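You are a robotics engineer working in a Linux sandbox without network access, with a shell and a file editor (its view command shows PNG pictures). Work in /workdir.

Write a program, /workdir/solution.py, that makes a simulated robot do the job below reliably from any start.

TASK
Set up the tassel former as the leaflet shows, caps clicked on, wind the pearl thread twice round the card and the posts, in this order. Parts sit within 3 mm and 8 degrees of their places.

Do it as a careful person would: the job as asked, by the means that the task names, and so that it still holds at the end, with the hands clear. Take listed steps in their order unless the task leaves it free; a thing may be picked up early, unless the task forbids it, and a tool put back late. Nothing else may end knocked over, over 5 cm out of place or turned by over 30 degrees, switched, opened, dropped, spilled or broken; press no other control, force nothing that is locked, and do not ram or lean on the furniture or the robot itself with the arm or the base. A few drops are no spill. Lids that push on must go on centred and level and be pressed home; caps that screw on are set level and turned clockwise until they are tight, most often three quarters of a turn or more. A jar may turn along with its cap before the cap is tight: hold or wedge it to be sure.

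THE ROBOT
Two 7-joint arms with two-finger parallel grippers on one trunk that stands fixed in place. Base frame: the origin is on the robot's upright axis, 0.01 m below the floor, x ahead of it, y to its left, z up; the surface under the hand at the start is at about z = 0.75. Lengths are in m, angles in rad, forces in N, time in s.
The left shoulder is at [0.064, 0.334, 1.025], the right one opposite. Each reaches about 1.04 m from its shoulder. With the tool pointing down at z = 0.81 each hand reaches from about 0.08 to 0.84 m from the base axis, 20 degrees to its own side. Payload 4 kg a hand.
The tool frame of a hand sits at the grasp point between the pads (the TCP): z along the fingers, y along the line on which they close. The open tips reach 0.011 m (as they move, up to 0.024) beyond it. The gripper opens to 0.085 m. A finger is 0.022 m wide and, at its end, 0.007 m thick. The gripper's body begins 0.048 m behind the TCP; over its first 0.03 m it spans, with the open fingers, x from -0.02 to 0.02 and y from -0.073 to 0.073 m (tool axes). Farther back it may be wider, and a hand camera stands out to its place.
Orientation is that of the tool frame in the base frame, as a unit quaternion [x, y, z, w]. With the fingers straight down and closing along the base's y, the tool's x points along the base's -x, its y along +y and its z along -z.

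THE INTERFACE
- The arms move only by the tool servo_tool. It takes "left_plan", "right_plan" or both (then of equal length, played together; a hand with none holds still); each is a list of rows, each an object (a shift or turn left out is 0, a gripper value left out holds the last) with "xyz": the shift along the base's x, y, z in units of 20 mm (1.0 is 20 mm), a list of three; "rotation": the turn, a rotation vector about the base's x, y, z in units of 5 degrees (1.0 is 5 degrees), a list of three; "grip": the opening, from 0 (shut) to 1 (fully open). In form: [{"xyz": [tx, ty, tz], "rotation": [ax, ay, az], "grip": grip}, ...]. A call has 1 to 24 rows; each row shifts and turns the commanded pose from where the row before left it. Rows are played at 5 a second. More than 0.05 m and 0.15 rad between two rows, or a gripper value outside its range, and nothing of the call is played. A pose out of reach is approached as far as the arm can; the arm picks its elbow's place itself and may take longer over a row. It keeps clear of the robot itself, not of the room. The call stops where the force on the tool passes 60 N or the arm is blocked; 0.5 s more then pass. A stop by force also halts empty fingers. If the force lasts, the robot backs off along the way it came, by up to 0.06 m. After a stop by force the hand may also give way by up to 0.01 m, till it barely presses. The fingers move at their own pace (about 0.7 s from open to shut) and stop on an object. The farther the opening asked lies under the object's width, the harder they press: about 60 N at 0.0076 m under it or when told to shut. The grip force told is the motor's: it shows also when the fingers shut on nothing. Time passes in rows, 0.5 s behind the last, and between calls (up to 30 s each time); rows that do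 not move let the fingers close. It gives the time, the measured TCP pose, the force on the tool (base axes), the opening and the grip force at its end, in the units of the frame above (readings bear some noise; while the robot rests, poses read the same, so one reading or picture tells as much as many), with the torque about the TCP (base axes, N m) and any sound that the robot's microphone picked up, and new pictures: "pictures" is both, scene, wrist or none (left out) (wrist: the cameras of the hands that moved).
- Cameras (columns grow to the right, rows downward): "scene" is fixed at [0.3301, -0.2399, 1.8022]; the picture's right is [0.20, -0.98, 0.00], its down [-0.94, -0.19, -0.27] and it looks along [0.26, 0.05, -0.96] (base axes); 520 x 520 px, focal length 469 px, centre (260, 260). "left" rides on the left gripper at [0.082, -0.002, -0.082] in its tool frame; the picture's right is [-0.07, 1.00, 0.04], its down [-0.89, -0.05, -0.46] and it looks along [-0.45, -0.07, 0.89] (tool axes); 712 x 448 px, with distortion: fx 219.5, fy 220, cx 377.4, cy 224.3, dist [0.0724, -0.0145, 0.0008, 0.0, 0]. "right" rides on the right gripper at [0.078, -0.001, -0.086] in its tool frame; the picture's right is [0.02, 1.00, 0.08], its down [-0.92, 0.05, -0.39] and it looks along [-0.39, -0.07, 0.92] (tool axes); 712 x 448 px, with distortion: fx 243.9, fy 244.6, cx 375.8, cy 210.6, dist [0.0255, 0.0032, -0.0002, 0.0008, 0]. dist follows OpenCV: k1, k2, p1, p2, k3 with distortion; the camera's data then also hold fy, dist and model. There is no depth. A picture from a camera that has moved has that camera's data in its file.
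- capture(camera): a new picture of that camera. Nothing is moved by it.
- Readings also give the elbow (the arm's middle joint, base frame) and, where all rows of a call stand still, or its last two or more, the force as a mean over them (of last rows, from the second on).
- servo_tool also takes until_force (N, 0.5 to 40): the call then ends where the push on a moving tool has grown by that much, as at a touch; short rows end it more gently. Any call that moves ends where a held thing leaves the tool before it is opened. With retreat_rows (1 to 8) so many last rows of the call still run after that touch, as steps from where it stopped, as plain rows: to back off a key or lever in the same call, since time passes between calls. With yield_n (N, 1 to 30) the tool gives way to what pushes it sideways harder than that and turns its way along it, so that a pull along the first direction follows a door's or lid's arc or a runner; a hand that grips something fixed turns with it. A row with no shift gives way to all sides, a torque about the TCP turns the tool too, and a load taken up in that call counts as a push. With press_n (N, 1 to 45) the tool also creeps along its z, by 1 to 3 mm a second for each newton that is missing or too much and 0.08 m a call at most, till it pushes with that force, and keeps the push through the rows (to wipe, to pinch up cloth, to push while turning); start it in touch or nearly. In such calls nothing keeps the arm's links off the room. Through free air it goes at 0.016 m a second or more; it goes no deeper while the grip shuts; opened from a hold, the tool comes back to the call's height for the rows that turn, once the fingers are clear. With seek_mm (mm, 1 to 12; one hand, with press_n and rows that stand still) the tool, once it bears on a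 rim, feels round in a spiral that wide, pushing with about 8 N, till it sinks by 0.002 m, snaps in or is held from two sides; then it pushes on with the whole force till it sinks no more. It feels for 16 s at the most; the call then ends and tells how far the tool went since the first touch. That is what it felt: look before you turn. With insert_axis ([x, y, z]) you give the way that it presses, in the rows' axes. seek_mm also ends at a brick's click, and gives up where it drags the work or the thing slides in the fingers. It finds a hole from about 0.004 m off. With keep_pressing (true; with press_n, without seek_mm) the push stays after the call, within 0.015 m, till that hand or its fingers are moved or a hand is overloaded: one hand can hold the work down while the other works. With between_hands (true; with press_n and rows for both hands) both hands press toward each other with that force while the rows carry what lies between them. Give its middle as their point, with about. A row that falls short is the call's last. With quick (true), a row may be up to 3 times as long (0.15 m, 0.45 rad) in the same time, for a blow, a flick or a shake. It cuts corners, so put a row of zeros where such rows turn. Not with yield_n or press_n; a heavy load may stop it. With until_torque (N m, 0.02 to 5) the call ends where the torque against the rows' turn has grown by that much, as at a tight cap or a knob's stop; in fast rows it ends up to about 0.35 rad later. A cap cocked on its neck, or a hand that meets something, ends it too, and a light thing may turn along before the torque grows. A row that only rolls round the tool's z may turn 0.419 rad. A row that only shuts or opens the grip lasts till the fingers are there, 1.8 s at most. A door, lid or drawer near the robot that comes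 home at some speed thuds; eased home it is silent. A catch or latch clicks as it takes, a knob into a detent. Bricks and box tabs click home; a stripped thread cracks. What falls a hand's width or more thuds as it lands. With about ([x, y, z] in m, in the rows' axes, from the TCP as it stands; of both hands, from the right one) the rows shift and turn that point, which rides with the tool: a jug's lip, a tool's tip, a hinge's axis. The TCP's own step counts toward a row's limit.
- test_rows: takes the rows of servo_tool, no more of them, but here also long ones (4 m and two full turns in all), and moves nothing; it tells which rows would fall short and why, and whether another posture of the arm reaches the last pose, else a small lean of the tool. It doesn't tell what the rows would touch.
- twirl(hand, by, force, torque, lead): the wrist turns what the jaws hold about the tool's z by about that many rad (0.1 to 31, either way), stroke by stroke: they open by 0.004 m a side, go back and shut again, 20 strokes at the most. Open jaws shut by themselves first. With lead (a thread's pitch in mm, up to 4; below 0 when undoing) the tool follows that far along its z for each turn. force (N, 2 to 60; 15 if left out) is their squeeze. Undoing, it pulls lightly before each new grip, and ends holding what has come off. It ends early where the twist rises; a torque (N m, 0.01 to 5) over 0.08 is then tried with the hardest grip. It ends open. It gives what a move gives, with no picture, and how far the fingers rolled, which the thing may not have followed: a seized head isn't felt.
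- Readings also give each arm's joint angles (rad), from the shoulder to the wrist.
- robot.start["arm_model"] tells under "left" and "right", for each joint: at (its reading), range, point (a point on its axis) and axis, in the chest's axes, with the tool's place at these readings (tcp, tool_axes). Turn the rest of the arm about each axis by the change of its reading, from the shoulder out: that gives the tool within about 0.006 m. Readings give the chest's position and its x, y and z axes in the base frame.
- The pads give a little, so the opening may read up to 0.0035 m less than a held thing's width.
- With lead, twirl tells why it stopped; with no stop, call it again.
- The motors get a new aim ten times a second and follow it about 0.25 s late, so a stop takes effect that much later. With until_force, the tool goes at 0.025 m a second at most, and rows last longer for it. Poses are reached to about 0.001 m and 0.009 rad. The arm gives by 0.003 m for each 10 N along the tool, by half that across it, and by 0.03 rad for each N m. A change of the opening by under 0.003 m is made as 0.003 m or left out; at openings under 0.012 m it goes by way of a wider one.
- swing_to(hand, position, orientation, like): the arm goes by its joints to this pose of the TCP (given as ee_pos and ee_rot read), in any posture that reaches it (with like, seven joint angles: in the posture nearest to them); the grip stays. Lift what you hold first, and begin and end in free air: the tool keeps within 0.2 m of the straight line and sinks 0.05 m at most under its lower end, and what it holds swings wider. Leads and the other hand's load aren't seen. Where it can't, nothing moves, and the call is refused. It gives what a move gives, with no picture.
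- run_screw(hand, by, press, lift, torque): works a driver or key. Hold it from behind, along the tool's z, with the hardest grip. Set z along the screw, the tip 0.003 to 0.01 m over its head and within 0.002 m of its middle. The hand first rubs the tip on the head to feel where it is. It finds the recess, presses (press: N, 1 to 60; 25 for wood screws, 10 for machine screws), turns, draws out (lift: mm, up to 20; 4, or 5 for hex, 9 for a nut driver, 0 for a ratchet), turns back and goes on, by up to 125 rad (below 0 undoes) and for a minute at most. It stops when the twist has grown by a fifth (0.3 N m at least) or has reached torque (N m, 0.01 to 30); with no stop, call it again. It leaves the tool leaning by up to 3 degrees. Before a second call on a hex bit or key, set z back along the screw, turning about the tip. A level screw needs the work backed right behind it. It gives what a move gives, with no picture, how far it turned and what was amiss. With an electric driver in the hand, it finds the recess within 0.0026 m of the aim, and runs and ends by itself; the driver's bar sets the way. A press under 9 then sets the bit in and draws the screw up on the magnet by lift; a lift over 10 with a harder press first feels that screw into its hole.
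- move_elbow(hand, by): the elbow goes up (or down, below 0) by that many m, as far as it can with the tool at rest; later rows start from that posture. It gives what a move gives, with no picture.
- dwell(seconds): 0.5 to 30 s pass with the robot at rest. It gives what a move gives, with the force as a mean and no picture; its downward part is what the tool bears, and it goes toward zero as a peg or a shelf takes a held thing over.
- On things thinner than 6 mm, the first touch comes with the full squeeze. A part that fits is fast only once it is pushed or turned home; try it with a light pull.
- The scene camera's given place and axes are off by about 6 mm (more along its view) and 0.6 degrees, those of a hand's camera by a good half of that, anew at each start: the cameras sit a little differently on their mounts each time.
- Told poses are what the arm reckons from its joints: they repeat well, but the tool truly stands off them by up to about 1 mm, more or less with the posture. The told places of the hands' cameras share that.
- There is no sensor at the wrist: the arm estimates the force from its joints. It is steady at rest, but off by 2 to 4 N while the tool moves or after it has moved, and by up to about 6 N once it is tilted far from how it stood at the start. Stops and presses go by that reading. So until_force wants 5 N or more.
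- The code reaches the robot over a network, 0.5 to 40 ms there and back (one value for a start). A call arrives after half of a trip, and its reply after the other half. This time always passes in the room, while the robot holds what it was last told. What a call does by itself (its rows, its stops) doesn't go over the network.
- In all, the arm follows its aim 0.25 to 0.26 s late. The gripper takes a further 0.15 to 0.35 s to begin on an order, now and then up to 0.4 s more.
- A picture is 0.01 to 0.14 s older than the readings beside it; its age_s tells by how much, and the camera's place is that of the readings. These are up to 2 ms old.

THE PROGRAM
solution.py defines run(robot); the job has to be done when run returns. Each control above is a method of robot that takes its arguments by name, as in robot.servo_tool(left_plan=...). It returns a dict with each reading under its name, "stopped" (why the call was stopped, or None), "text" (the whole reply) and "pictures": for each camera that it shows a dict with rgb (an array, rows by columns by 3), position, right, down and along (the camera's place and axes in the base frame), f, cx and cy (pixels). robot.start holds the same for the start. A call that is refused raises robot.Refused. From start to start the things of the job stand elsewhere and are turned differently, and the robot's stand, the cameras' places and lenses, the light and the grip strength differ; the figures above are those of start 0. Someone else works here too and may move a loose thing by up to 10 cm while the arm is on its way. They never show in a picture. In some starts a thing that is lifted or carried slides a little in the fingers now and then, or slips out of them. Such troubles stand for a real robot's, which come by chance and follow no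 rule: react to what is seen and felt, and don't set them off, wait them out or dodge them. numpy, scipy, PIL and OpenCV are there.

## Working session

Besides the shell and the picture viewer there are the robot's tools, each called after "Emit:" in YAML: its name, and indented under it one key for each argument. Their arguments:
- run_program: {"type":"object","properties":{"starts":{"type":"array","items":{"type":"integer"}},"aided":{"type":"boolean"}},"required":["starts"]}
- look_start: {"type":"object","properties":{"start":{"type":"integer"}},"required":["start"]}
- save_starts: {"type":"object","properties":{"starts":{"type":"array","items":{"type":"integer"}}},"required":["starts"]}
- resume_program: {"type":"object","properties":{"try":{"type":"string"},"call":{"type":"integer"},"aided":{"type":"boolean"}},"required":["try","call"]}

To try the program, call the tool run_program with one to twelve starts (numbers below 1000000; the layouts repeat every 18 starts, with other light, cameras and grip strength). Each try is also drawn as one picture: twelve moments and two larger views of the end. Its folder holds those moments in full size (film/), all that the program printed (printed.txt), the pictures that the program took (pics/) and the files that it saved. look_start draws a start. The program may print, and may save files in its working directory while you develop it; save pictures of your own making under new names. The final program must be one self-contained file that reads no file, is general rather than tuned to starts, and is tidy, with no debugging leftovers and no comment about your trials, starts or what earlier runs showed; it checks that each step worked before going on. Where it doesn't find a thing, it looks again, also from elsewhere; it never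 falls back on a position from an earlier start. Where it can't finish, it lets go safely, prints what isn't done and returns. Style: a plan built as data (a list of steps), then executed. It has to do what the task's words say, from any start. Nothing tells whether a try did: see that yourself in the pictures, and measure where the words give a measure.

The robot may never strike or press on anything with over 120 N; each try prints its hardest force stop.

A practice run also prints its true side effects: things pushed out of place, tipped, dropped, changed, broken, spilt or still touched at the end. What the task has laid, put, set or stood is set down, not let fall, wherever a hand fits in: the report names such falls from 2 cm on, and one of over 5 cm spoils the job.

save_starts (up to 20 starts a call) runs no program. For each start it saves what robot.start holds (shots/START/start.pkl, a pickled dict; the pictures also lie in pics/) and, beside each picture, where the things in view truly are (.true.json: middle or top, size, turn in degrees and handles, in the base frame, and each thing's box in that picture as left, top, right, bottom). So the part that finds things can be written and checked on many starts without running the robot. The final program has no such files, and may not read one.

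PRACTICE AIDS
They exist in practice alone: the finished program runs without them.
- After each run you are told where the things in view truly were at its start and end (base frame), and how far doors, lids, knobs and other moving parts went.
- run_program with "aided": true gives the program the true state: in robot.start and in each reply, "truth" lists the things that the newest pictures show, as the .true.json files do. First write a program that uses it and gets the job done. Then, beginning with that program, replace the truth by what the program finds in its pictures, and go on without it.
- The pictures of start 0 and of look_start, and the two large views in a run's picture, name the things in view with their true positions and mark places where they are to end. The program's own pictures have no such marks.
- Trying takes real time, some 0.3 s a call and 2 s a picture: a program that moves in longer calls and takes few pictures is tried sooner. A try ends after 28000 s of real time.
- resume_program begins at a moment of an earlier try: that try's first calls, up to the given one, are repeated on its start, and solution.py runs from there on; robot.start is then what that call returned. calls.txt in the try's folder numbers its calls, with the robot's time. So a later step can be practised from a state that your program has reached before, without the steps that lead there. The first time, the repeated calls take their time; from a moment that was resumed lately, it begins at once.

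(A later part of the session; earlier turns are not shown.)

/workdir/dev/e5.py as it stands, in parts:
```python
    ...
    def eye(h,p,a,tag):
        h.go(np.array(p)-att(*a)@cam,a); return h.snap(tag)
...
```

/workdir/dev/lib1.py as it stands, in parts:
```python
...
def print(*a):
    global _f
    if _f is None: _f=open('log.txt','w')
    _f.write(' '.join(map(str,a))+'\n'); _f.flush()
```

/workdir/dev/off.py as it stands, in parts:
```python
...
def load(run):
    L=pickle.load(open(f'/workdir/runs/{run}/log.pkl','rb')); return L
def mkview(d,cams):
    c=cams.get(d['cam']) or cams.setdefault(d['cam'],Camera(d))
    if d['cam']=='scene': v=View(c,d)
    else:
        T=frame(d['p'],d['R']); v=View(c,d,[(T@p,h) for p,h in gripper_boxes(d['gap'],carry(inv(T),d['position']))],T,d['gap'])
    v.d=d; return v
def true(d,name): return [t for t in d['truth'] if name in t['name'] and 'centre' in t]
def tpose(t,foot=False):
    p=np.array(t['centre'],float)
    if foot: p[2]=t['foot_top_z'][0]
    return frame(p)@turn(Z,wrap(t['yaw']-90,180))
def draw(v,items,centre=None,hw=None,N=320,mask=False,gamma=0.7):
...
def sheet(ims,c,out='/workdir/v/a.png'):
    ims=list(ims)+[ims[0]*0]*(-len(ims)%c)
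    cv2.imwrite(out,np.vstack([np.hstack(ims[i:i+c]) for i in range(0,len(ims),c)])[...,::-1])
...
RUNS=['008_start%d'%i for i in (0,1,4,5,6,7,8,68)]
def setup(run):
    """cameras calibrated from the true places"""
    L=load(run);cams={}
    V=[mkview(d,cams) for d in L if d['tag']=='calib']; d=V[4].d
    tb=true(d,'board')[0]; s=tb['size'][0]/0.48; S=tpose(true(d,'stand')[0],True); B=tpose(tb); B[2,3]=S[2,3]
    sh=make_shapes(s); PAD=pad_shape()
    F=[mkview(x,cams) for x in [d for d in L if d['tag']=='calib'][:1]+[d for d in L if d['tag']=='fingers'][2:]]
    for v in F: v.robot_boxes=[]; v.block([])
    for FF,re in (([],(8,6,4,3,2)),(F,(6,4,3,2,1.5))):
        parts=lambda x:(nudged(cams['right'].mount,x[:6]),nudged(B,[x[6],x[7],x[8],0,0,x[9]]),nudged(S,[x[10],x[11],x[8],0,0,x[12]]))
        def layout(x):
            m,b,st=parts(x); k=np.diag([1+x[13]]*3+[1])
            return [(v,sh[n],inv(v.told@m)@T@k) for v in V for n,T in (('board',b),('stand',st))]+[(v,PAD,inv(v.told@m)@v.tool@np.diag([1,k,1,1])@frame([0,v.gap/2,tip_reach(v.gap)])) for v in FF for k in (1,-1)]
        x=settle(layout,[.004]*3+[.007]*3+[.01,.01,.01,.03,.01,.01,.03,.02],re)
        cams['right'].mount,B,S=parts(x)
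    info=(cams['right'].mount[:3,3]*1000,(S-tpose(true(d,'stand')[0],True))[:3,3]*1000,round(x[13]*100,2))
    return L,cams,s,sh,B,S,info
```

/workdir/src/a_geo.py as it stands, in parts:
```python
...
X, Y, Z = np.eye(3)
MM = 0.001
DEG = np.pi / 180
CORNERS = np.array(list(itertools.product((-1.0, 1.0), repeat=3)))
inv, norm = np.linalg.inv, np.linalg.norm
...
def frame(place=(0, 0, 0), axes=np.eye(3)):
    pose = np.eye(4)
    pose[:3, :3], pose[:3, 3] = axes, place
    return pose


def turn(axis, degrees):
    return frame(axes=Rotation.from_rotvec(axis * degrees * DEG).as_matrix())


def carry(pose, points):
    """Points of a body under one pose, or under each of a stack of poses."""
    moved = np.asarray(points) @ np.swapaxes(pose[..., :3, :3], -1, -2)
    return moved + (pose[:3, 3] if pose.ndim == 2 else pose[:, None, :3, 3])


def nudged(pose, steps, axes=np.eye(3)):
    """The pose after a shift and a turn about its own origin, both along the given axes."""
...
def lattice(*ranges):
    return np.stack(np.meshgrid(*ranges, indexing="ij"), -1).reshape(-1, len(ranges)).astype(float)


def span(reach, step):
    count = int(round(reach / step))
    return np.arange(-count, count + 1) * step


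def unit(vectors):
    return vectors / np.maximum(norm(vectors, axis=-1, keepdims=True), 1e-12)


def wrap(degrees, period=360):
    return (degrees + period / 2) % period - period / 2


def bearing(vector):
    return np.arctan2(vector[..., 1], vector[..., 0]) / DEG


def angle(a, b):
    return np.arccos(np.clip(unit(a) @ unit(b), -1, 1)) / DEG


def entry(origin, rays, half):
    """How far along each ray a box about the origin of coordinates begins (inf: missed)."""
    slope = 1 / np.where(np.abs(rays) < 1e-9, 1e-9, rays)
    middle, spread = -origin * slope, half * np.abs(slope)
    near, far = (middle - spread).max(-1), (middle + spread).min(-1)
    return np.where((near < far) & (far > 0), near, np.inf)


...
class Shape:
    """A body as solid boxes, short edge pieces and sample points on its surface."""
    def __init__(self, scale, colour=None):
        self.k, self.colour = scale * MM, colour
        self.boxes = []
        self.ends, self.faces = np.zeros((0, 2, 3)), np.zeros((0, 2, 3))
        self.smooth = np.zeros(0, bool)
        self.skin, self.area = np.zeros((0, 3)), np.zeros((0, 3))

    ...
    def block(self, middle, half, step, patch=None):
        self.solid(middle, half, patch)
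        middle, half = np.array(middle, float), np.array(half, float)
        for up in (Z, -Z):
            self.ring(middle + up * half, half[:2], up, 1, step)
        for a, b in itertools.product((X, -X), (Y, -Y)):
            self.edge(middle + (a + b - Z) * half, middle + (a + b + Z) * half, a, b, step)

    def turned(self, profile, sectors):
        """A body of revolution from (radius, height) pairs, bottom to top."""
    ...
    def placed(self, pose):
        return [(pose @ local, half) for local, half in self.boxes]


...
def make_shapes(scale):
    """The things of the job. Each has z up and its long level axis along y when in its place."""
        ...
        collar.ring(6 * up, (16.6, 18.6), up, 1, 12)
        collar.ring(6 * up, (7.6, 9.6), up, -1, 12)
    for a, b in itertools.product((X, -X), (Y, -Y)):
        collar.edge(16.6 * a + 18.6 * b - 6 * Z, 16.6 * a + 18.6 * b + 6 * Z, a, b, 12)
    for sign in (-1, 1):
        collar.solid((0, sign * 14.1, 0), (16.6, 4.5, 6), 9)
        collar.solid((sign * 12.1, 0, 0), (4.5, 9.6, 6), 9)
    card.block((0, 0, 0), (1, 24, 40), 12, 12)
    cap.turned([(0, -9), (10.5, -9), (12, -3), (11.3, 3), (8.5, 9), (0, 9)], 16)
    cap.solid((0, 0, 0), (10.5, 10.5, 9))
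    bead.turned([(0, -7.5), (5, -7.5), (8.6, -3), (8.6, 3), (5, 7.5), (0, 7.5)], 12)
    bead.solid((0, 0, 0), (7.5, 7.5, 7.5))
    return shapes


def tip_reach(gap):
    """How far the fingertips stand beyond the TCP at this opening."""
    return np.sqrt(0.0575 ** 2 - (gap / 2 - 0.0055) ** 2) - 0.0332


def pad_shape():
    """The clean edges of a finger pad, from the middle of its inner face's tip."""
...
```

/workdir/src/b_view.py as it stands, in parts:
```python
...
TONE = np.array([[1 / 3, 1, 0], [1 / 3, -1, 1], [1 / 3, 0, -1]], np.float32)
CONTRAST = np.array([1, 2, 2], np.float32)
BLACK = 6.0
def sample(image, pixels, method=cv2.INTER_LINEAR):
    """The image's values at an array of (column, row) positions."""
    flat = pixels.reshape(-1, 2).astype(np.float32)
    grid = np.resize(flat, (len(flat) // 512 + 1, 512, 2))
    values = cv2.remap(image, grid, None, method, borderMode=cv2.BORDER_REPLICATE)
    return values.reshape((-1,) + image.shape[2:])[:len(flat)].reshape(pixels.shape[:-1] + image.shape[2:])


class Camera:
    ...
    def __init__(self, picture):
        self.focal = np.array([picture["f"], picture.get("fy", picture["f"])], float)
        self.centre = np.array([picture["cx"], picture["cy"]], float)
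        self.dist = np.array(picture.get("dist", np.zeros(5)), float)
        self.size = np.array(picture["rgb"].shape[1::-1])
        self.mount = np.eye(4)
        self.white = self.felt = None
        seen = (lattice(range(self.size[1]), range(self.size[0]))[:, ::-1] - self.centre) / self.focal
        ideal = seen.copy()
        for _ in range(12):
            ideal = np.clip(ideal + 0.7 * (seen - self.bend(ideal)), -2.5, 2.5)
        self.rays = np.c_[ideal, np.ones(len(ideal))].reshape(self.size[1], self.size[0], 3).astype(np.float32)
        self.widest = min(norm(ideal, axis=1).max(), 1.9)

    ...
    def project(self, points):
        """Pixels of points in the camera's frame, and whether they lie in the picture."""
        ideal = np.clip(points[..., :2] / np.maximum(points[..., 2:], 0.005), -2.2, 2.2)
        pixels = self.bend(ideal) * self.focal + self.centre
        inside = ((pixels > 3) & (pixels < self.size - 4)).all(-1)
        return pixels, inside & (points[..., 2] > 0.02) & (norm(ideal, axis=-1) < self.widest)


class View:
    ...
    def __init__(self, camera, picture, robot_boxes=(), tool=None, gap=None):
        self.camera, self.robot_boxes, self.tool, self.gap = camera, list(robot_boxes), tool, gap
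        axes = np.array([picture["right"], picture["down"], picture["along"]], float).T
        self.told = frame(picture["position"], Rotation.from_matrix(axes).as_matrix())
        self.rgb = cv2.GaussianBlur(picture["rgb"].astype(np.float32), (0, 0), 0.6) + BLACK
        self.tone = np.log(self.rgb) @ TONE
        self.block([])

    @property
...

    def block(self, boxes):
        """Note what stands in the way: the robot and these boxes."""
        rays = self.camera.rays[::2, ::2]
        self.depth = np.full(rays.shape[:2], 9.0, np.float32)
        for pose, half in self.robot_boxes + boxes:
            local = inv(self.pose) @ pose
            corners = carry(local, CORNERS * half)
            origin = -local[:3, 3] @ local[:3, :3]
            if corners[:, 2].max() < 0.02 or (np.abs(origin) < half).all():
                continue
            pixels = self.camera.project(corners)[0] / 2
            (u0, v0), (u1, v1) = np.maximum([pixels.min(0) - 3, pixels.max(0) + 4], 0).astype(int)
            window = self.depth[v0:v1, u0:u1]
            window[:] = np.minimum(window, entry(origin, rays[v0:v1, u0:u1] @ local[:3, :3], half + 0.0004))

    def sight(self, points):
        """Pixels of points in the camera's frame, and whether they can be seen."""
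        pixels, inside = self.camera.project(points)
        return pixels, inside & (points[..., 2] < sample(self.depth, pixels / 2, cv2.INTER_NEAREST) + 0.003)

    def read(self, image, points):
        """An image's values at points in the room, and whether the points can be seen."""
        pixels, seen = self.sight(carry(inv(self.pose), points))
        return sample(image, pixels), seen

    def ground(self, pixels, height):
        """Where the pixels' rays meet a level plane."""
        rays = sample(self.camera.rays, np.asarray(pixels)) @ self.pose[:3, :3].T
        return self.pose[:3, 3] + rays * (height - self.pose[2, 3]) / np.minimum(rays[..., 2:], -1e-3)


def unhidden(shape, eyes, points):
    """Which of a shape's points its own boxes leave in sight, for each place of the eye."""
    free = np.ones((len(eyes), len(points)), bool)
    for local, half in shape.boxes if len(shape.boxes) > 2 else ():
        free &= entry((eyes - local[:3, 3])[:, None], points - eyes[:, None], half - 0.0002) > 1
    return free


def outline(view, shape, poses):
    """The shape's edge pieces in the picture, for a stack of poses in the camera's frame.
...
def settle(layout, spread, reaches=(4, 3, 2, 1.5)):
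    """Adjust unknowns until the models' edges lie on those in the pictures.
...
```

View /workdir/v/a.png

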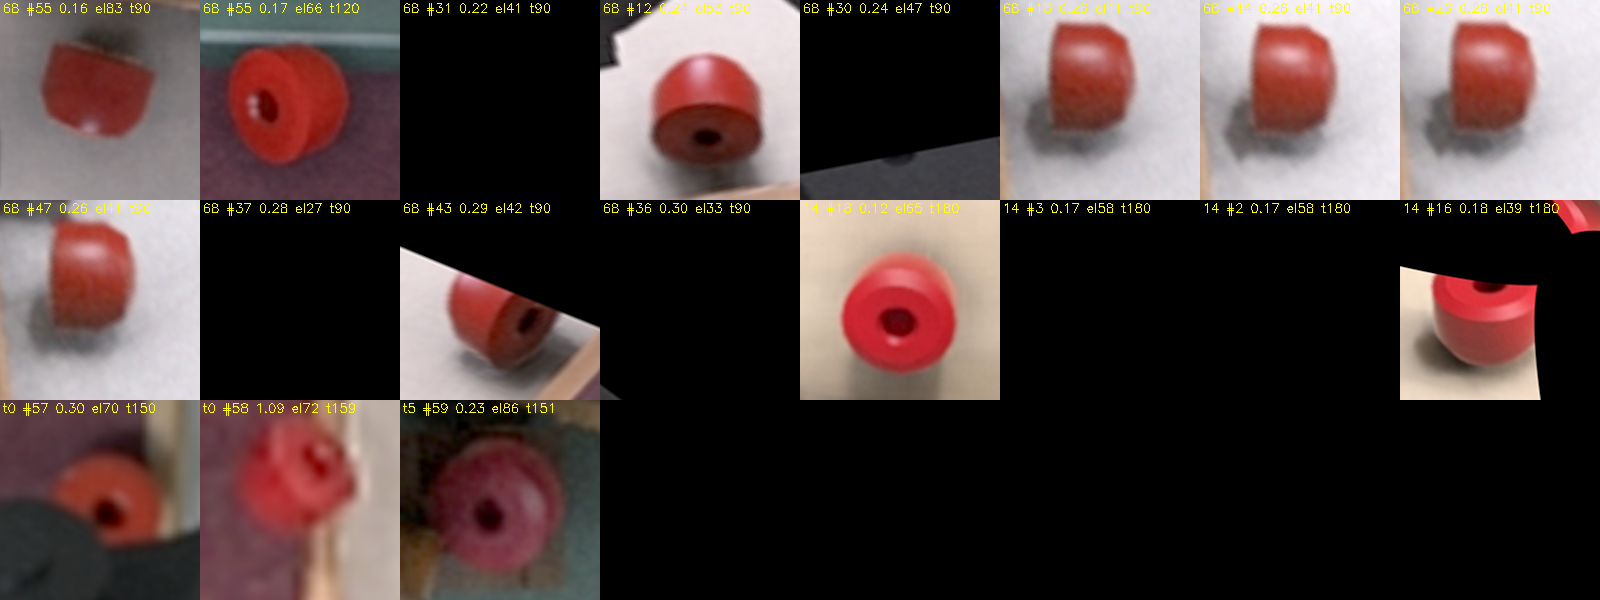

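```bash
cd /workdir; python3 - <<'E'
s=open('src/a_geo.py').read()
s=s.replace("cap.turned([(0, -9), (10.5, -9), (12, -3), (11.3, 3), (8.5, 9), (0, 9)], 16)","""cap.turned([(0, -9), (11.4, -9), (12.1, -4), (11.7, 1), (9.4, 7.5), (0, 9.2)], 16)
    cap.hole = np.array([[0, 0, -9]] + [[7 * np.cos(t), 7 * np.sin(t), -9] for t in range(6)]) * cap.k""")
s=s.replace("        self.boxes = []\n","        self.boxes, self.hole = [], None\n")
open('src/a_geo.py','w').write(s)
s=open('src/b_view.py').read()
a=s.index('    def block(self, boxes):'); b=s.index('    def sight(')
s=s[:a]+'''    def cover(self, boxes, margin=0.0004):
        """The depth of the nearest of these boxes at every second pixel (inf where there is none)."""
        rays = self.camera.rays[::2, ::2]
        depth = np.full(rays.shape[:2], np.inf, np.float32)
        for pose, half in boxes:
            local = inv(self.pose) @ pose
            corners = carry(local, CORNERS * (half + margin))
            origin = -local[:3, 3] @ local[:3, :3]
            if corners[:, 2].max() < 0.02 or (np.abs(origin) < half + margin).all():
                continue
            pixels = self.camera.project(corners)[0] / 2
            (u0, v0), (u1, v1) = np.maximum([pixels.min(0) - 3, pixels.max(0) + 4], 0).astype(int)
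            window = depth[v0:v1, u0:u1]
            window[:] = np.minimum(window, entry(origin, rays[v0:v1, u0:u1] @ local[:3, :3], half + margin))
        return depth

    def likeness(self, colour):
        """How much each pixel looks like the colour, from -1 to 1."""
        bright, red, warm = np.moveaxis(self.tone - self.camera.white, -1, 0)
        felt_red, felt_warm = self.camera.felt
        tests = {
            "felt": lambda: [(-bright - 0.55) / 0.15, (np.abs(red) - 0.08) / 0.05],
            "wood": lambda: [(warm - felt_warm - 0.17) / 0.09, (red - 0.09) / 0.05, (felt_red + 0.4 - red) / 0.1],
            "red": lambda: [(red - felt_red - 0.33) / 0.15],
            "green": lambda: [(-red - 0.12) / 0.08],
            "teal": lambda: [(-red - warm - 0.45) / 0.12, (-red - 0.2) / 0.1],
        }[colour]()
        return np.clip(np.min(tests, 0), -1, 1).astype(np.float32)

    def expect(self, colour, blockers=(), lookalikes=()):
        """Get ready to look for a thing of this colour among other things that are known."""
        self.depth = self.cover(self.robot_boxes + list(blockers))
        if colour:
            self.match = self.likeness(colour)
            taken = np.isfinite(self.cover(lookalikes, 0.0015)).repeat(2, 0).repeat(2, 1)
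            self.match[taken[:self.match.shape[0], :self.match.shape[1]] & (self.match > 0)] = 0

'''+s[b:]
s=s.replace("        self.block([])\n","        self.depth, self.match = self.cover([]), np.zeros(self.rgb.shape[:2], np.float32)\n")
s=s.replace("        self.white = self.felt = None\n","""        tone = (np.log(picture["rgb"] + BLACK) @ TONE).reshape(-1, 3)
        low, high = np.percentile(tone[:, 0], [55, 80])
        self.white = np.median(tone[(tone[:, 0] >= low) & (tone[:, 0] <= high)], 0)
        self.felt = (0.4, -0.15)
""")
s+='''

def support(views, shape, poses):
    """How well the pictures bear out each pose of the shape: about 1 when fully, 0 or less when not."""
    total, weights = np.zeros(len(poses)), 0.3
    for view in views:
        local = inv(view.pose) @ poses
        if not view.camera.project(local[:, :3, 3])[1].any():
            continue
        eyes = inv(local)[:, :3, 3]
        area = np.maximum(np.einsum("nsk,sk->ns", unit(eyes[:, None] - shape.skin), shape.area), 0)
        area *= unhidden(shape, eyes, shape.skin + 0.0005 * unit(shape.area))
        pixels, seen = view.sight(carry(local, shape.skin))
        share = area * seen / area.sum(1, keepdims=True)
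        shown = share.sum(1)
        evidence = 0.5 * (share * sample(view.match, pixels)).sum(1)
        pixels, normals, length = outline(view, shape, local)
        use = length > 0
        along = pixels[use][:, :1] + np.array([[0.2], [0.5], [0.8]]) * np.diff(pixels[use], axis=1)
        across = normals[use][:, None]
        step = norm((sample(view.tone, along + across) - sample(view.tone, along - across)).mean(1) * CONTRAST, axis=1)
        border = (sample(view.match, along + 2 * across) - sample(view.match, along - 2 * across)).mean(1)
        merit = np.zeros(length.shape)
        merit[use] = step / (step + 0.3) + 0.2 * np.abs(border) - 0.35
        evidence += shown * (merit * length).sum(1) / (length.sum(1) + 1)
        if shape.hole is not None:
            pixels, seen = view.sight(carry(local, shape.hole))
            bright = sample(view.tone, pixels)[..., 0]
            facing = np.clip(-unit(eyes - shape.hole[0])[:, 2] / 0.2 - 1.2, 0, 1) * seen.all(1)
            evidence += facing * np.clip(bright[:, 1:].min(1) - bright[:, 0] - 0.12, -0.15, 0.3)
        sharpness = min(1.0, view.camera.focal[0] * MM / norm(eyes, axis=1).mean() / 1.5)
        total += sharpness * evidence
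        weights += sharpness * np.sqrt(shown.mean())
    return total / weights


def climb(views, shape, pose, spread, axes=np.eye(3), rounds=4):
    """Search round the pose, ever more narrowly, for the one that the pictures bear out best."""
    chance = np.random.default_rng(0)
    steps = np.zeros((1, 6))
    for width in 0.6 ** np.arange(rounds):
        steps = np.r_[steps, steps[chance.integers(len(steps), size=160)]
                      + chance.normal(size=(160, 6)) * spread * width]
        merit = support(views, shape, nudged(pose, steps, axes)) - 0.002 * ((steps / spread) ** 2).sum(1)
        steps = steps[np.argsort(-merit)[:6]]
    return nudged(pose, steps[0], axes)


def refine(views, shape, pose, spread, axes=np.eye(3), reaches=(3, 2, 1.5)):
    def layout(steps):
        return [(view, shape, inv(view.pose) @ nudged(pose, steps, axes)) for view in views]
    return nudged(pose, settle(layout, spread, reaches), axes)


def find_rectangle(view, middle, reach, half, yaws, scales, cell):
    """The level rectangle near middle that best covers the colour looked for: (merit, pose, scale)."""
    ticks, best = span(reach + max(half), cell), (-np.inf, None, None)
    plane = lattice(ticks, ticks, [0])
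    for yaw in yaws:
        base = frame(middle) @ turn(Z, yaw)
        match, seen = view.read(view.match, carry(base, plane))
        plan = (match * seen).reshape(len(ticks), -1)
        for scale in scales:
            size = 2 * np.round(np.array(half) * scale / cell - 0.5).astype(int) + 1
            inner = ndimage.uniform_filter(plan, size) * size.prod()
            band = ndimage.uniform_filter(plan, size + 8) * (size + 8).prod() - inner
            merit = (inner / size.prod() - band / ((size + 8).prod() - size.prod())).ravel() / 2
            merit[np.abs(plane).max(1) > reach] = -1
            if merit.max() > best[0]:
                best = merit.max(), base @ frame(plane[merit.argmax()]), scale
    return best
'''
open('src/b_view.py','w').write(s)
E
cat > src/c_bench.py <<'E'


# ---------------------------------------------------------------- what is on the table

def spread(x, y, z, about_x, about_y, about_z):
    return np.array([x * MM, y * MM, z * MM, about_x * DEG, about_y * DEG, about_z * DEG])


# The ways in which each kind of part can lie, each with the turn after which it looks the same.
POSTURES = {
    "post": [(np.eye(4), 180), (turn(Y, 90), 360), (turn(X, 90), 360)],
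    "collar": [(np.eye(4), 180), (turn(Y, 90), 180), (turn(X, 90), 180)],
    "card": [(np.eye(4), 180), (turn(Y, 90), 180)],
    "cap": [(np.eye(4), 1), (turn(Y, 90), 360), (turn(Y, 125), 360), (turn(Y, 155), 360), (turn(Y, 180), 1)],
    "bead": [(turn(Y, 90), 180)],
}
FOUND = 0.5


class Part:
    def __init__(self, kind, shape, pose):
        self.kind, self.shape, self.pose = kind, shape, pose
        self.seat = None

    @property
    def place(self):
        return self.pose[:3, 3]

    @property
    def boxes(self):
        return self.shape.placed(self.pose)


class Bench:
    """The board, the stand and the parts, as far as they have been seen."""

    def __init__(self, board, stand, scale):
        self.board, self.stand, self.parts = board, stand, []
        self.resize(scale)

    def resize(self, scale):
        self.scale, self.k, self.shapes = scale, scale * MM, make_shapes(scale)

    @classmethod
    def discover(cls, view):
        """A first idea of the board and the stand from one picture, or None."""
        view.expect("felt")
        middle = view.ground(view.camera.centre, WORK_HEIGHT)
        merit, board, scale = find_rectangle(view, middle, 0.35, (0.116, 0.236), span(30, 1.5),
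                                             np.arange(0.87, 1.1, 0.02), 0.004)
        if merit < 0.65:
            return None
        view.expect("green")
        merit, stand, _ = find_rectangle(view, board[:3, 3] + 0.012 * Z, 0.12, (0.05, 0.07), span(88, 2),
                                         [scale], 0.002)
        return cls(board, frame(-0.012 * Z) @ stand, scale) if merit > 0.55 else None

    def calibrate(self, views, finger_views, known):
        """Learn the camera's mounting error and colours; unless they are known, also board and stand."""
        camera, pad = views[0].camera, pad_shape()
        doubt = np.r_[spread(4, 4, 4, 0.4, 0.4, 0.4),
                      np.array([0.01, 0.01, 0.015, 0.03, 0.01, 0.01, 0.03, 0.04]) * (1e-3 if known else 1)]

        def state(x):
            return (nudged(camera.mount, x[:6]), nudged(self.board, [*x[6:9], 0, 0, x[9]]),
                    nudged(self.stand, [*x[10:12], x[8], 0, 0, x[12]]))

        def layout(x):
            mount, board, stand = state(x)
            size = np.diag([1 + x[13]] * 3 + [1])
            things = [(view, self.shapes[name], pose @ size) for view in views
                      for name, pose in (("board", board), ("stand", stand))]
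            things += [(view, pad, view.tool @ np.diag([1, side, 1, 1]) @ frame([0, view.gap / 2, tip_reach(view.gap)]))
                       for view in with_fingers for side in (-1, 1)]
            return [(view, shape, inv(view.told @ mount) @ pose) for view, shape, pose in things]

        for with_fingers, reaches in (([], (20, 14, 10, 7)), ([], (7, 5, 3, 2)), (finger_views, (8, 5, 3, 2, 1.5))):
            for view in views:
                view.expect(None)
            x = settle(layout, doubt, reaches)
            camera.mount, self.board, self.stand = state(x)
            self.resize(self.scale * (1 + x[13]))

        def tone_at(points):
            tones = [view.read(view.tone, carry(self.board, points * self.k)) for view in views]
            return np.median(np.concatenate([tone[seen] for tone, seen in tones]), 0)

        camera.white = tone_at(np.r_[lattice([-150, -180], span(250, 25), [-10]),
                                     lattice(span(100, 25), [-290, -265, 265], [-10])])
        camera.felt = (tone_at(lattice(span(100, 20), [-100, 110, 140, 170, 200], [0])) - camera.white)[1:]

    @property
    def table(self):
        return self.board[2, 3] - 10 * self.k

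    def on_board(self, middle, half, lean=0):
        return self.board @ frame(np.array(middle) * self.k) @ turn(Y, lean), np.array(half) * self.k

    def holders(self):
        return self.shapes["board"].placed(self.board)[1:]

    def leaflet(self):
        return [self.on_board((275, -17, 115), (15, 235, 175), 35)]

    def solids(self, but=None):
        """Everything that stands on the table or on the board, as boxes."""
        parts = [box for part in self.parts if part is not but for box in part.boxes]
        return parts + self.holders() + self.shapes["stand"].placed(self.stand) + self.leaflet()

    def floor(self, points):
        """The height of the table, the board, a holder or the stand under each point."""
        height = np.full(points.shape[:-1], self.table)
        for pose, half in [self.on_board((0, 0, -5), (120, 240, 5))] + self.holders() \
                + self.shapes["stand"].placed(self.stand):
            over = (np.abs((points - pose[:3, 3]) @ pose[:3, :2]) < half[:2]).all(-1)
            height[over] = pose[2, 3] + half[2]
        return height

    def rested(self, shape, poses):
        """The poses lowered onto what is under them, and tipped where the shape would tip."""
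        spots = carry(poses, shape.skin)
        arms = spots - poses[:, None, :3, 3]
        slopes = np.r_[[[0, 0]], [[s * np.cos(t), s * np.sin(t)] for s in (0.1, 0.2, 0.3, 0.42)
                                  for t in np.arange(12) * np.pi / 6]]
        needed = (self.floor(spots) - arms[..., 2])[..., None] - arms[..., :2] @ slopes.T
        heights = needed.max(1)
        best = (heights + 0.002 * norm(slopes, axis=1)).argmin(1)
        out = poses.copy()
        tips = Rotation.from_rotvec(np.c_[slopes[best, 1], -slopes[best, 0], 0 * best]).as_matrix()
        out[:, :3, :3], out[:, 2, 3] = tips @ poses[:, :3, :3], heights[np.arange(len(best)), best]
        return out

    def prepare(self, views, kind, but=None):
        """Make the pictures ready for a search for this kind of part."""
        colour = self.shapes[kind].colour
        alike = [box for part in self.parts if part is not but and part.shape.colour == colour for box in part.boxes]
        alike += self.leaflet()
        if colour == "wood":
            alike += self.holders() + self.shapes["stand"].placed(self.stand)[1:]
            alike += [self.on_board((side * 116, 0, -5), (3.7, 240, 5)) for side in (-1, 1)]
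            alike += [self.on_board((0, side * 236, -5), (120, 3.7, 5)) for side in (-1, 1)]
        for view in views:
            view.expect(colour, self.solids(but), alike)

    def spots(self, views, shape, posture, middle, reach):
        """Places near middle where the pictures agree on the colour at the height of such a part."""
        ticks = span(reach, 0.003)
        plane = lattice(ticks, ticks, [0]) + middle * [1, 1, 0]
        plane[:, 2] = np.minimum(self.floor(plane), self.board[2, 3] + 15 * self.k)
        size = np.ptp(carry(posture, shape.skin), axis=0)
        layers = []
        for level in (0.45, 0.8) if size[2] > 0.06 else (0.75,):
            readings = [view.read(view.match, plane + level * size[2] * Z) for view in views]
            layers.append(sum(match * seen for match, seen in readings) / (sum(seen for _, seen in readings) + 0.3))
        plan = np.clip(np.min(layers, 0) + 0.3, 0, 1).reshape(len(ticks), -1) ** 2
        width = max(min(size[:2]) / 2.5, 0.006) / 0.003
        blobs = ndimage.gaussian_filter(plan, width) - ndimage.gaussian_filter(plan, 3 * width)
        peaks = np.flatnonzero((blobs == ndimage.maximum_filter(blobs, 9)) & (blobs > 0.04))
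        return plane[peaks[np.argsort(-blobs.ravel()[peaks])]]

    def fit(self, views, kind, place, postures, reach=0.009):
        """The best pose of such a part near this place, and how well the pictures bear it out."""
        shape, results = self.shapes[kind], []
        for posture, period in postures:
            size = np.ptp(carry(posture, shape.skin), axis=0)
            ticks = span(reach, 0.003)
            poses = np.array([frame(place + shift) @ turn(Z, yaw) @ posture for shift in lattice(ticks, ticks, [0])
                              for yaw in np.arange(0, period, 30 if size.max() < 0.025 else 12)])
            if size[2] > 0.06:
                poses[:, 2, 3] = min(self.floor(place[None])[0], self.board[2, 3]) - shape.skin[:, 2].min()
                doubt = spread(2, 2, 0.7, 1.5, 1.5, 8)
            else:
                poses = self.rested(shape, poses)
                tipping = 0.2 / size.max()
                doubt = spread(2, 2, 1, tipping, tipping, tipping)
            pose = climb(views, shape, poses[support(views, shape, poses).argmax()], doubt)
            pose = refine(views, shape, pose, doubt / 2)
            results.append((support(views, shape, pose[None])[0], pose))
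        return max(results, key=lambda result: result[0])

    def search(self, views, kind, middle, reach, postures):
        """The part of this kind near middle that is not known yet and shows best, or None."""
        self.prepare(views, kind)
        results = [self.fit(views, kind, spot, [posture]) for posture in postures
                   for spot in self.spots(views, self.shapes[kind], posture[0], middle, reach)[:4]]
        merit, pose = max(results, key=lambda result: result[0], default=(0, None))
        self.last = sorted(round(r[0], 2) for r in results)  #DEV
        return Part(kind, self.shapes[kind], pose) if merit > FOUND else None
E
sed -i 's/^MM = 0.001/MM = 0.001\nWORK_HEIGHT = 0.75/' src/a_geo.py
sed -i 's/for v in F: v.robot_boxes=\[\]; v.block(\[\])/for v in V: v.expect(None)/' dev/off.py
cat >> dev/off.py <<'E'
def bench_of(run):
    L=load(run);cams={}
    sv=mkview([d for d in L if d['tag']=='survey'][1],cams)
    b=Bench.discover(sv)
    V=[sv]+[mkview(d,cams) for d in L if d['tag']=='calib']
    F=[mkview(x,cams) for x in [d for d in L if d['tag']=='calib'][:1]+[d for d in L if d['tag']=='fingers'][2:]]
    b.calibrate(V,F,False)
    return L,cams,b,V
def err(part,tr):
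    key=dict(post='grooved',card='lamin').get(part.kind,part.kind)
    ts=[t for t in tr if key in t['name'] and 'centre' in t]
    if not ts: return 'no truth'
    t=min(ts,key=lambda t:norm(part.place-t['centre']))
    return f"{(part.place-t['centre'])*1000} yaw {wrap(bearing(part.pose[:3,1])-t['yaw'],180):.1f} tilt {angle(part.pose[:3,2],Z):.0f}/{t['tilt']}"
E
cat > dev/t6.py <<'E'
from off import *
ims=[]
for run in sys.argv[1:] or RUNS:
    t0=time.time(); L,cams,b,V=bench_of(run); d=V[5].d
    print(run,(b.stand-tpose(true(d,'stand')[0],True))[:3,3]*1000,round(b.scale/true(d,'board')[0]['size'][0]*.48,4),round(time.time()-t0,1))
    tr=sum([v.d['truth'] for v in V],[])
    for kind in 'post post card cap cap collar collar'.split():
        t0=time.time(); p=b.search(V[:6],kind,b.board[:3,3],0.42,POSTURES[kind][:1])
        if p: b.parts.append(p)
        print('  ',kind,*map(float,b.last),err(p,tr) if p else None,round(time.time()-t0,1))
E
cd dev; python3 t6.py
```

```text
008_start0 [ 0.72  0.7  -0.54] 0.9988 5.9
   post 0.0 0.54 0.7 [ 0.31  0.74 -4.06] yaw -0.8 tilt 0/0 1.7
   post 0.0 0.25 0.54 [ 0.85  0.79 -4.65] yaw 1.7 tilt 1/0 1.7
   card -0.13 0.04 0.05 0.25 None 2.2
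   cap -0.14 0.0 0.9 0.98 [ 1.15  0.22 -0.06] yaw -54.4 tilt 4/0 1.5
   cap -0.15 -0.14 0.0 0.9 [0.8  2.16 0.31] yaw 74.2 tilt 17/0 1.5
   collar 0.06 0.18 0.65 0.89 [0.5  0.81 0.56] yaw 0.5 tilt 5/0 3.5
   collar -0.07 0.06 0.18 0.65 [ 0.12  0.71 -0.81] yaw 1.7 tilt 3/0 3.1
008_start1 [-0.53 -0.32 -0.44] 1.0001 6.0
   post 0.21 0.25 0.52 0.6 [ 0.35 -0.36 -5.  ] yaw 0.5 tilt 0/0 2.2
   post 0.21 0.25 0.32 0.52 [-0.07  0.65 -4.76] yaw -0.1 tilt 0/0 2.2
   card -0.04 0.14 0.14 0.24 None 1.6
   cap 0.36 0.38 0.43 0.72 [-0.    0.76 -0.75] yaw -66.4 tilt 3/0 1.3
   cap 0.36 0.38 0.43 0.94 [-0.04  0.31  0.01] yaw 85.1 tilt 7/0 1.4
   collar 0.02 0.13 0.52 0.64 [ 0.17  0.67 -1.08] yaw 0.1 tilt 1/0 2.9
   collar 0.02 0.03 0.13 0.52 [-0.71  0.56 -0.9 ] yaw -0.4 tilt 16/16 2.6
008_start4 [ 0.99 -0.13 -0.31] 0.9962 6.3
   post 0.17 0.22 0.38 0.65 [ 0.7   0.07 -5.93] yaw -1.1 tilt 0/0 1.8
   post 0.17 0.22 0.27 0.38 None 2.0
   card -0.01 0.0 0.22 0.23 None 1.5
   cap 0.46 0.5 0.67 0.69 [346.42  50.13 -10.76] yaw -16.0 tilt 27/0 1.2
   cap 0.46 0.5 0.6 0.67 [ 278.93 -183.35  -10.72] yaw -26.2 tilt 8/0 1.1
   collar 0.19 0.34 0.74 0.9 [ 0.48  0.36 -0.15] yaw 0.4 tilt 2/0 2.5
   collar 0.12 0.19 0.34 0.74 [ 1.04 -1.28 -0.79] yaw 0.1 tilt 3/0 2.1
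008_start5 [ 0.5   1.01 -1.12] 1.0013 5.9
   post 0.0 0.11 0.64 0.68 [ 0.84  0.83 -4.57] yaw 2.1 tilt 0/0 2.5
   post 0.0 0.11 0.29 0.64 [-0.25  1.64 -5.42] yaw -78.5 tilt 0/0 2.5
   card 0.01 0.12 0.19 0.44 None 1.6
   cap -0.17 -0.17 0.79 0.81 [-0.26  1.42 -1.9 ] yaw 32.7 tilt 5/0 1.9
   cap -0.17 -0.17 0.38 0.79 [ 1.07  1.48 -0.95] yaw 2.0 tilt 12/0 1.9
   collar -0.1 0.12 0.69 0.75 [-0.24  1.78 -1.21] yaw 0.2 tilt 1/0 3.7
   collar -0.1 0.09 0.12 0.69 [ 0.02  1.77 -0.43] yaw -0.4 tilt 22/22 3.7
008_start6 [ 0.07  0.11 -0.72] 0.9993 6.4
   post 0.0 0.38 0.57 0.68 [ 0.78  0.64 -4.18] yaw -1.3 tilt 0/0 2.3
   post 0.0 0.29 0.38 0.57 [ 0.76  0.08 -3.96] yaw -0.1 tilt 1/0 2.3
   card 0.44 0.48 0.48 0.58 [224.94 151.88  -9.52] yaw -23.0 tilt 5/2 2.2
   cap 0.47 0.56 0.69 1.07 [-1.6   1.36 -0.33] yaw 17.0 tilt 25/0 1.4
   cap 0.47 0.56 0.65 0.69 [372.29  44.23 -10.32] yaw 18.9 tilt 24/0 1.1
   collar 0.25 0.33 0.79 0.84 [ 0.27  0.79 -0.94] yaw 0.5 tilt 15/14 3.2
   collar 0.2 0.25 0.33 0.79 [ 0.64  0.32 -0.66] yaw -0.2 tilt 14/15 3.0
008_start7 [ 0.66  0.74 -1.2 ] 1.0003 5.4
   post 0.49 0.6 [ 1.19  0.63 -4.44] yaw 0.0 tilt 0/0 1.7
   post 0.26 0.42 None 1.5
   card -0.09 0.0 0.28 0.42 None 2.0
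   cap -0.16 -0.15 0.96 0.96 [ 1.82 -0.82 -1.68] yaw -83.6 tilt 8/0 1.9
   cap -0.16 -0.15 0.0 0.96 [ 1.13  0.84 -0.98] yaw 5.6 tilt 20/0 1.5
   collar 0.09 0.17 0.77 0.87 [ 0.71  1.96 -2.19] yaw 0.7 tilt 1/0 4.0
   collar 0.09 0.17 0.37 0.77 [ 0.7   0.65 -0.59] yaw -0.5 tilt 2/0 4.0
008_start8 [ 0.35 -0.33 -1.34] 1.0019 5.7
   post -0.07 0.06 0.1 0.5 None 2.1
   post -0.07 0.06 0.1 0.5 None 2.1
   card 0.09 0.11 0.16 0.18 None 1.4
   cap -0.16 0.0 0.96 1.0 [ 0.7  -1.25 -1.46] yaw 61.0 tilt 6/0 1.7
   cap -0.16 -0.15 0.0 0.96 [ 0.06 -0.66 -0.46] yaw -71.4 tilt 9/0 1.8
   collar 0.17 0.28 0.37 0.46 None 2.7
   collar 0.17 0.28 0.37 0.46 None 2.7
008_start68 [ 0.89 -1.09 -0.22] 1.0001 6.1
   post 0.32 0.33 0.55 0.64 [ 0.46 -0.8  -3.79] yaw -0.7 tilt 0/0 2.7
   post 0.17 0.32 0.33 0.58 [ 0.9  -0.46 -3.41] yaw 0.3 tilt 1/0 2.6
   card 0.02 0.35 0.37 0.43 None 2.0
   cap 0.43 0.51 0.57 0.93 [1.1  0.77 1.05] yaw -51.2 tilt 21/0 1.3
   cap 0.43 0.51 0.57 0.63 [ 2.37 -0.28 -0.66] yaw 13.8 tilt 17/90 1.3
   collar 0.22 0.23 0.77 0.89 [ 1.5   0.67 -0.86] yaw -1.3 tilt 2/0 3.3
   collar -0.06 0.22 0.23 0.77 [ 0.91 -0.06 -0.86] yaw -0.6 tilt 2/0 3.0
```

```bash
cd /workdir/dev; cat > t7.py <<'E'
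from off import *
ims=[]
for run in ['008_start8','008_start4','008_start7']:
    L,cams,b,V=bench_of(run)
    b.prepare(V,'post')
    lf=Shape(1); p,h=b.leaflet()[0]; lf.block((0,0,0),h*1000,20)
    for v in (V[3],):
        v.depth[:]=9
        im=draw(v,[(lf,p)])
        for pp,hh in b.holders():
            s=Shape(1); s.block((0,0,0),hh*1000,40); im=np.maximum(im,draw(v,[(s,pp)]))
        ims+=[im,np.repeat(((v.match+1)*127).astype(np.uint8)[...,None],3,2)]
    V[2].depth[:]=9; ims.append(draw(V[2],[(lf,p)]))
    print([ (t['name'],carry(inv(b.board),t['centre'])/b.k,t['size'],t['yaw']-bearing(b.board[:3,1])) for t in V[4].d['truth'] if 'leaf' in t['name']])
sheet(ims,3)
E
rm ../v/a.png; python3 t7.py
```

```text
[('former leaflet', array([274.72,  29.89, 125.41]), [0.42, 0.193, 0.265], np.float64(-179.252886841671))]
[('former leaflet', array([235.08, -23.54, 125.88]), [0.42, 0.193, 0.265], np.float64(-180.3260710986578))]
[('former leaflet', array([283.89,  42.6 , 132.73]), [0.42, 0.193, 0.265], np.float64(-178.2871498353772))]
```

View /workdir/v/a.png

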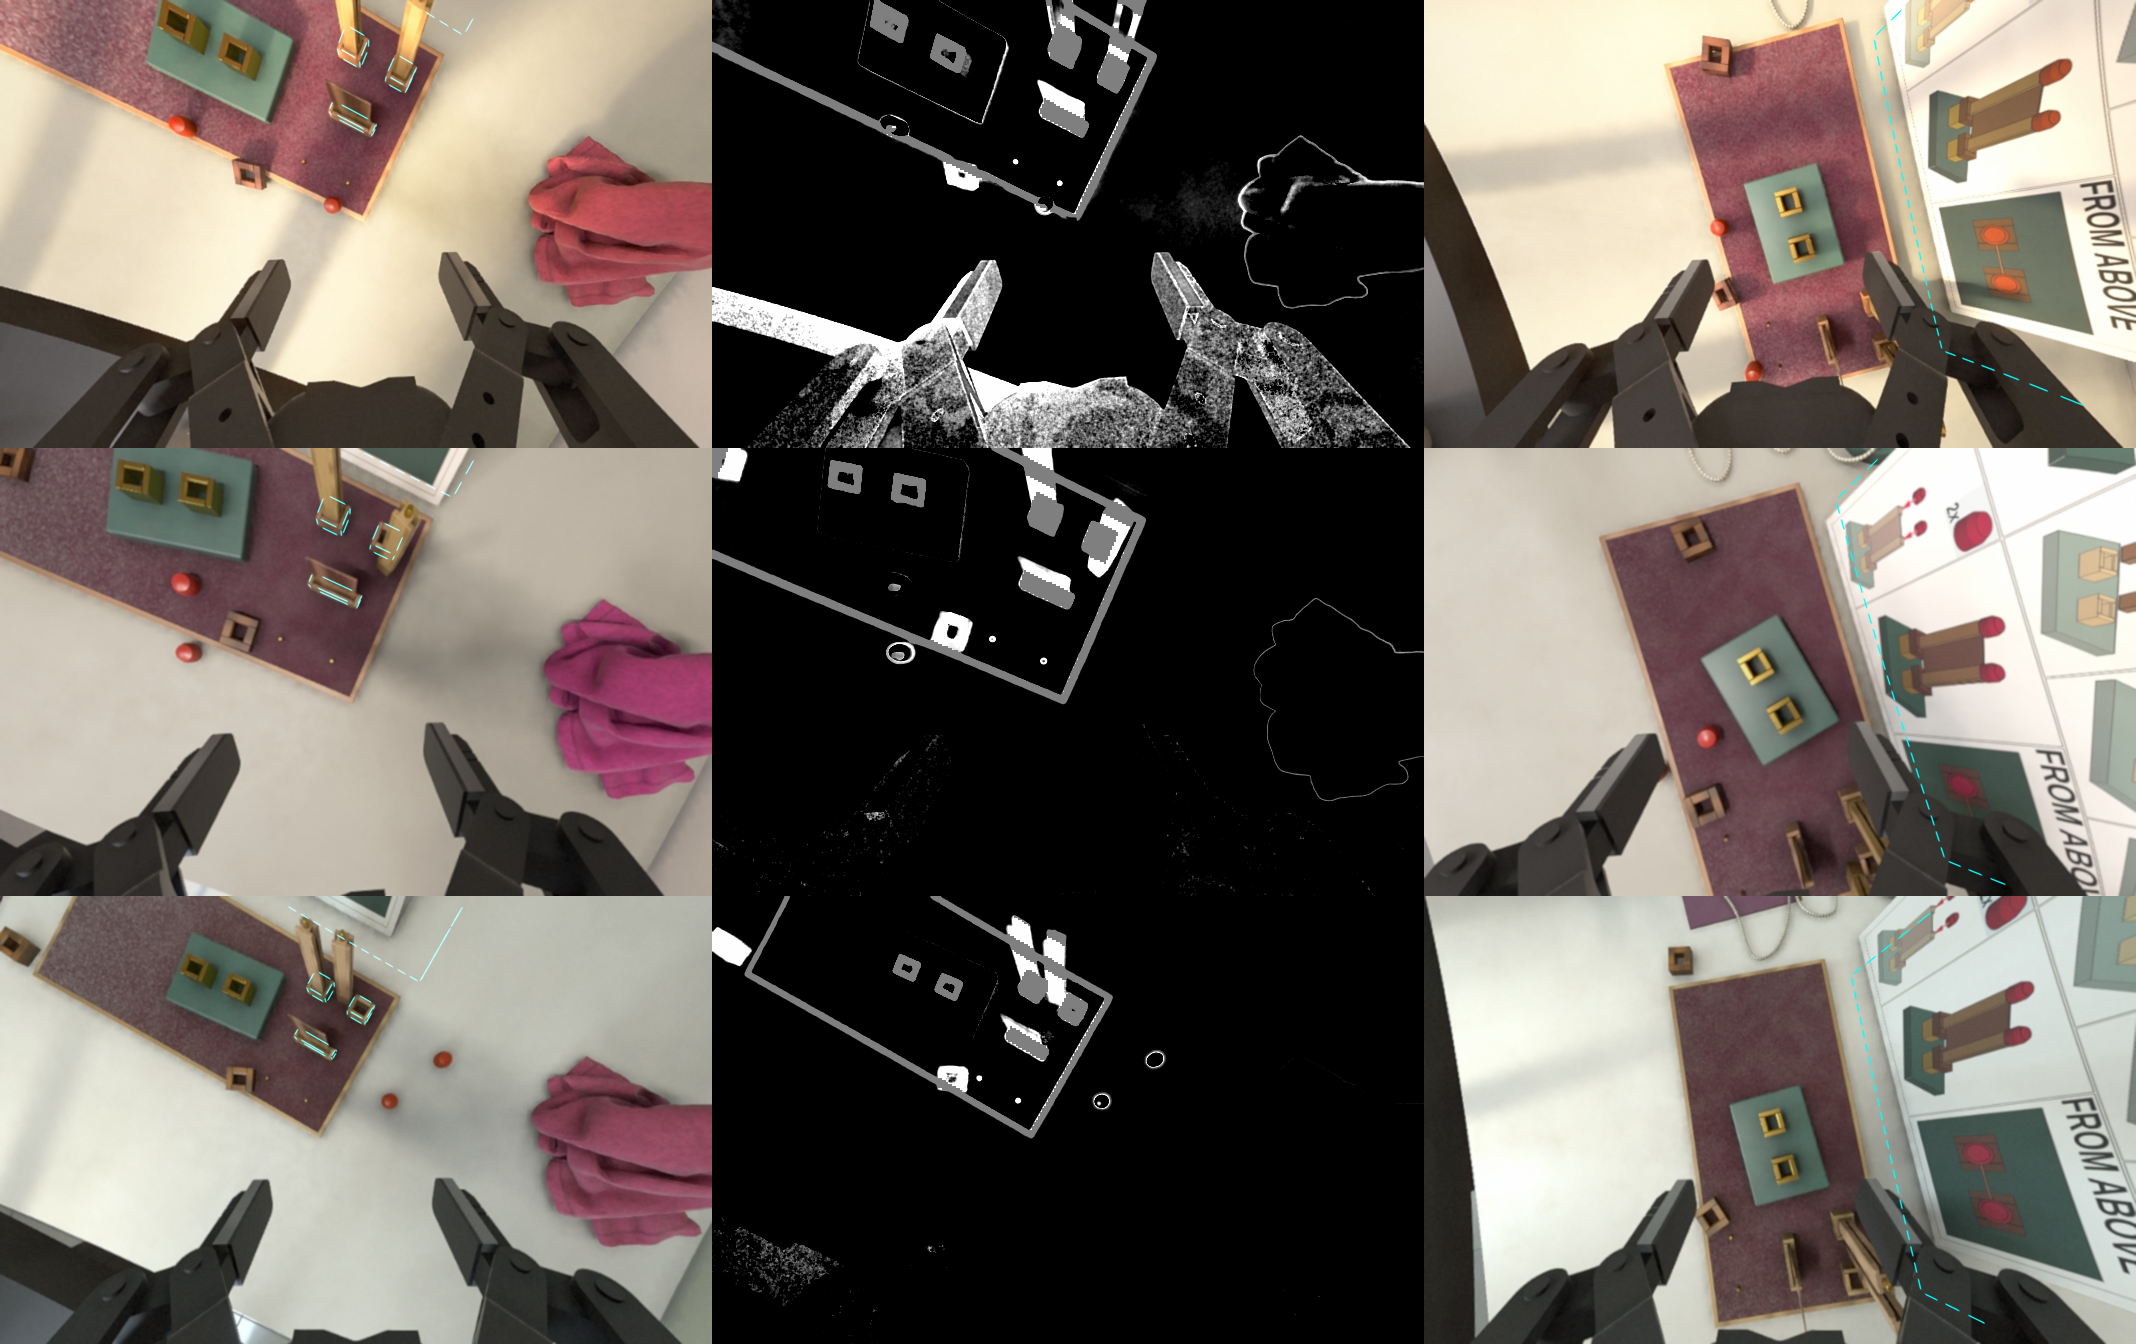

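```bash
cd /workdir/dev; cat > t8.py <<'E'
from off import *
ims=[]
for run in ['008_start8','008_start4','008_start0']:
    L,cams,s,sh,B,S,info=setup(run)
    V=[mkview(d,cams) for d in L if d['tag']=='calib']
    t=true(V[4].d,'leaf')[0]; T=tpose(t)@turn(Y,35); print(t)
    g=lattice([-0.003],-span(.24,.001),-span(.18,.001))
    for v in (V[1],V[3]):
        im,seen=v.read(v.rgb,carry(T,g)); im=np.clip((im-BLACK)*seen[:,None],0,255).reshape(481,361,3).transpose(1,0,2).astype(np.uint8).copy()
        im[::20,::20]=(255,0,0); im[180,::4]=(0,0,255); im[::4,240]=(0,0,255)
        ims.append(im)
sheet(ims,4)
E
rm ../v/a.png; python3 t8.py
```

```text
{'name': 'former leaflet', 'centre': [0.905, -0.117, 0.879], 'size': [0.42, 0.193, 0.265], 'yaw': -87.0, 'tilt': 0, 'foot_top_z': [0.746, 1.011]}
{'name': 'former leaflet', 'centre': [0.933, -0.103, 0.873], 'size': [0.42, 0.193, 0.265], 'yaw': -86.0, 'tilt': 0, 'foot_top_z': [0.74, 1.006]}
{'name': 'former leaflet', 'centre': [0.853, -0.283, 0.882], 'size': [0.42, 0.193, 0.265], 'yaw': -93.0, 'tilt': 0, 'foot_top_z': [0.75, 1.015]}
```

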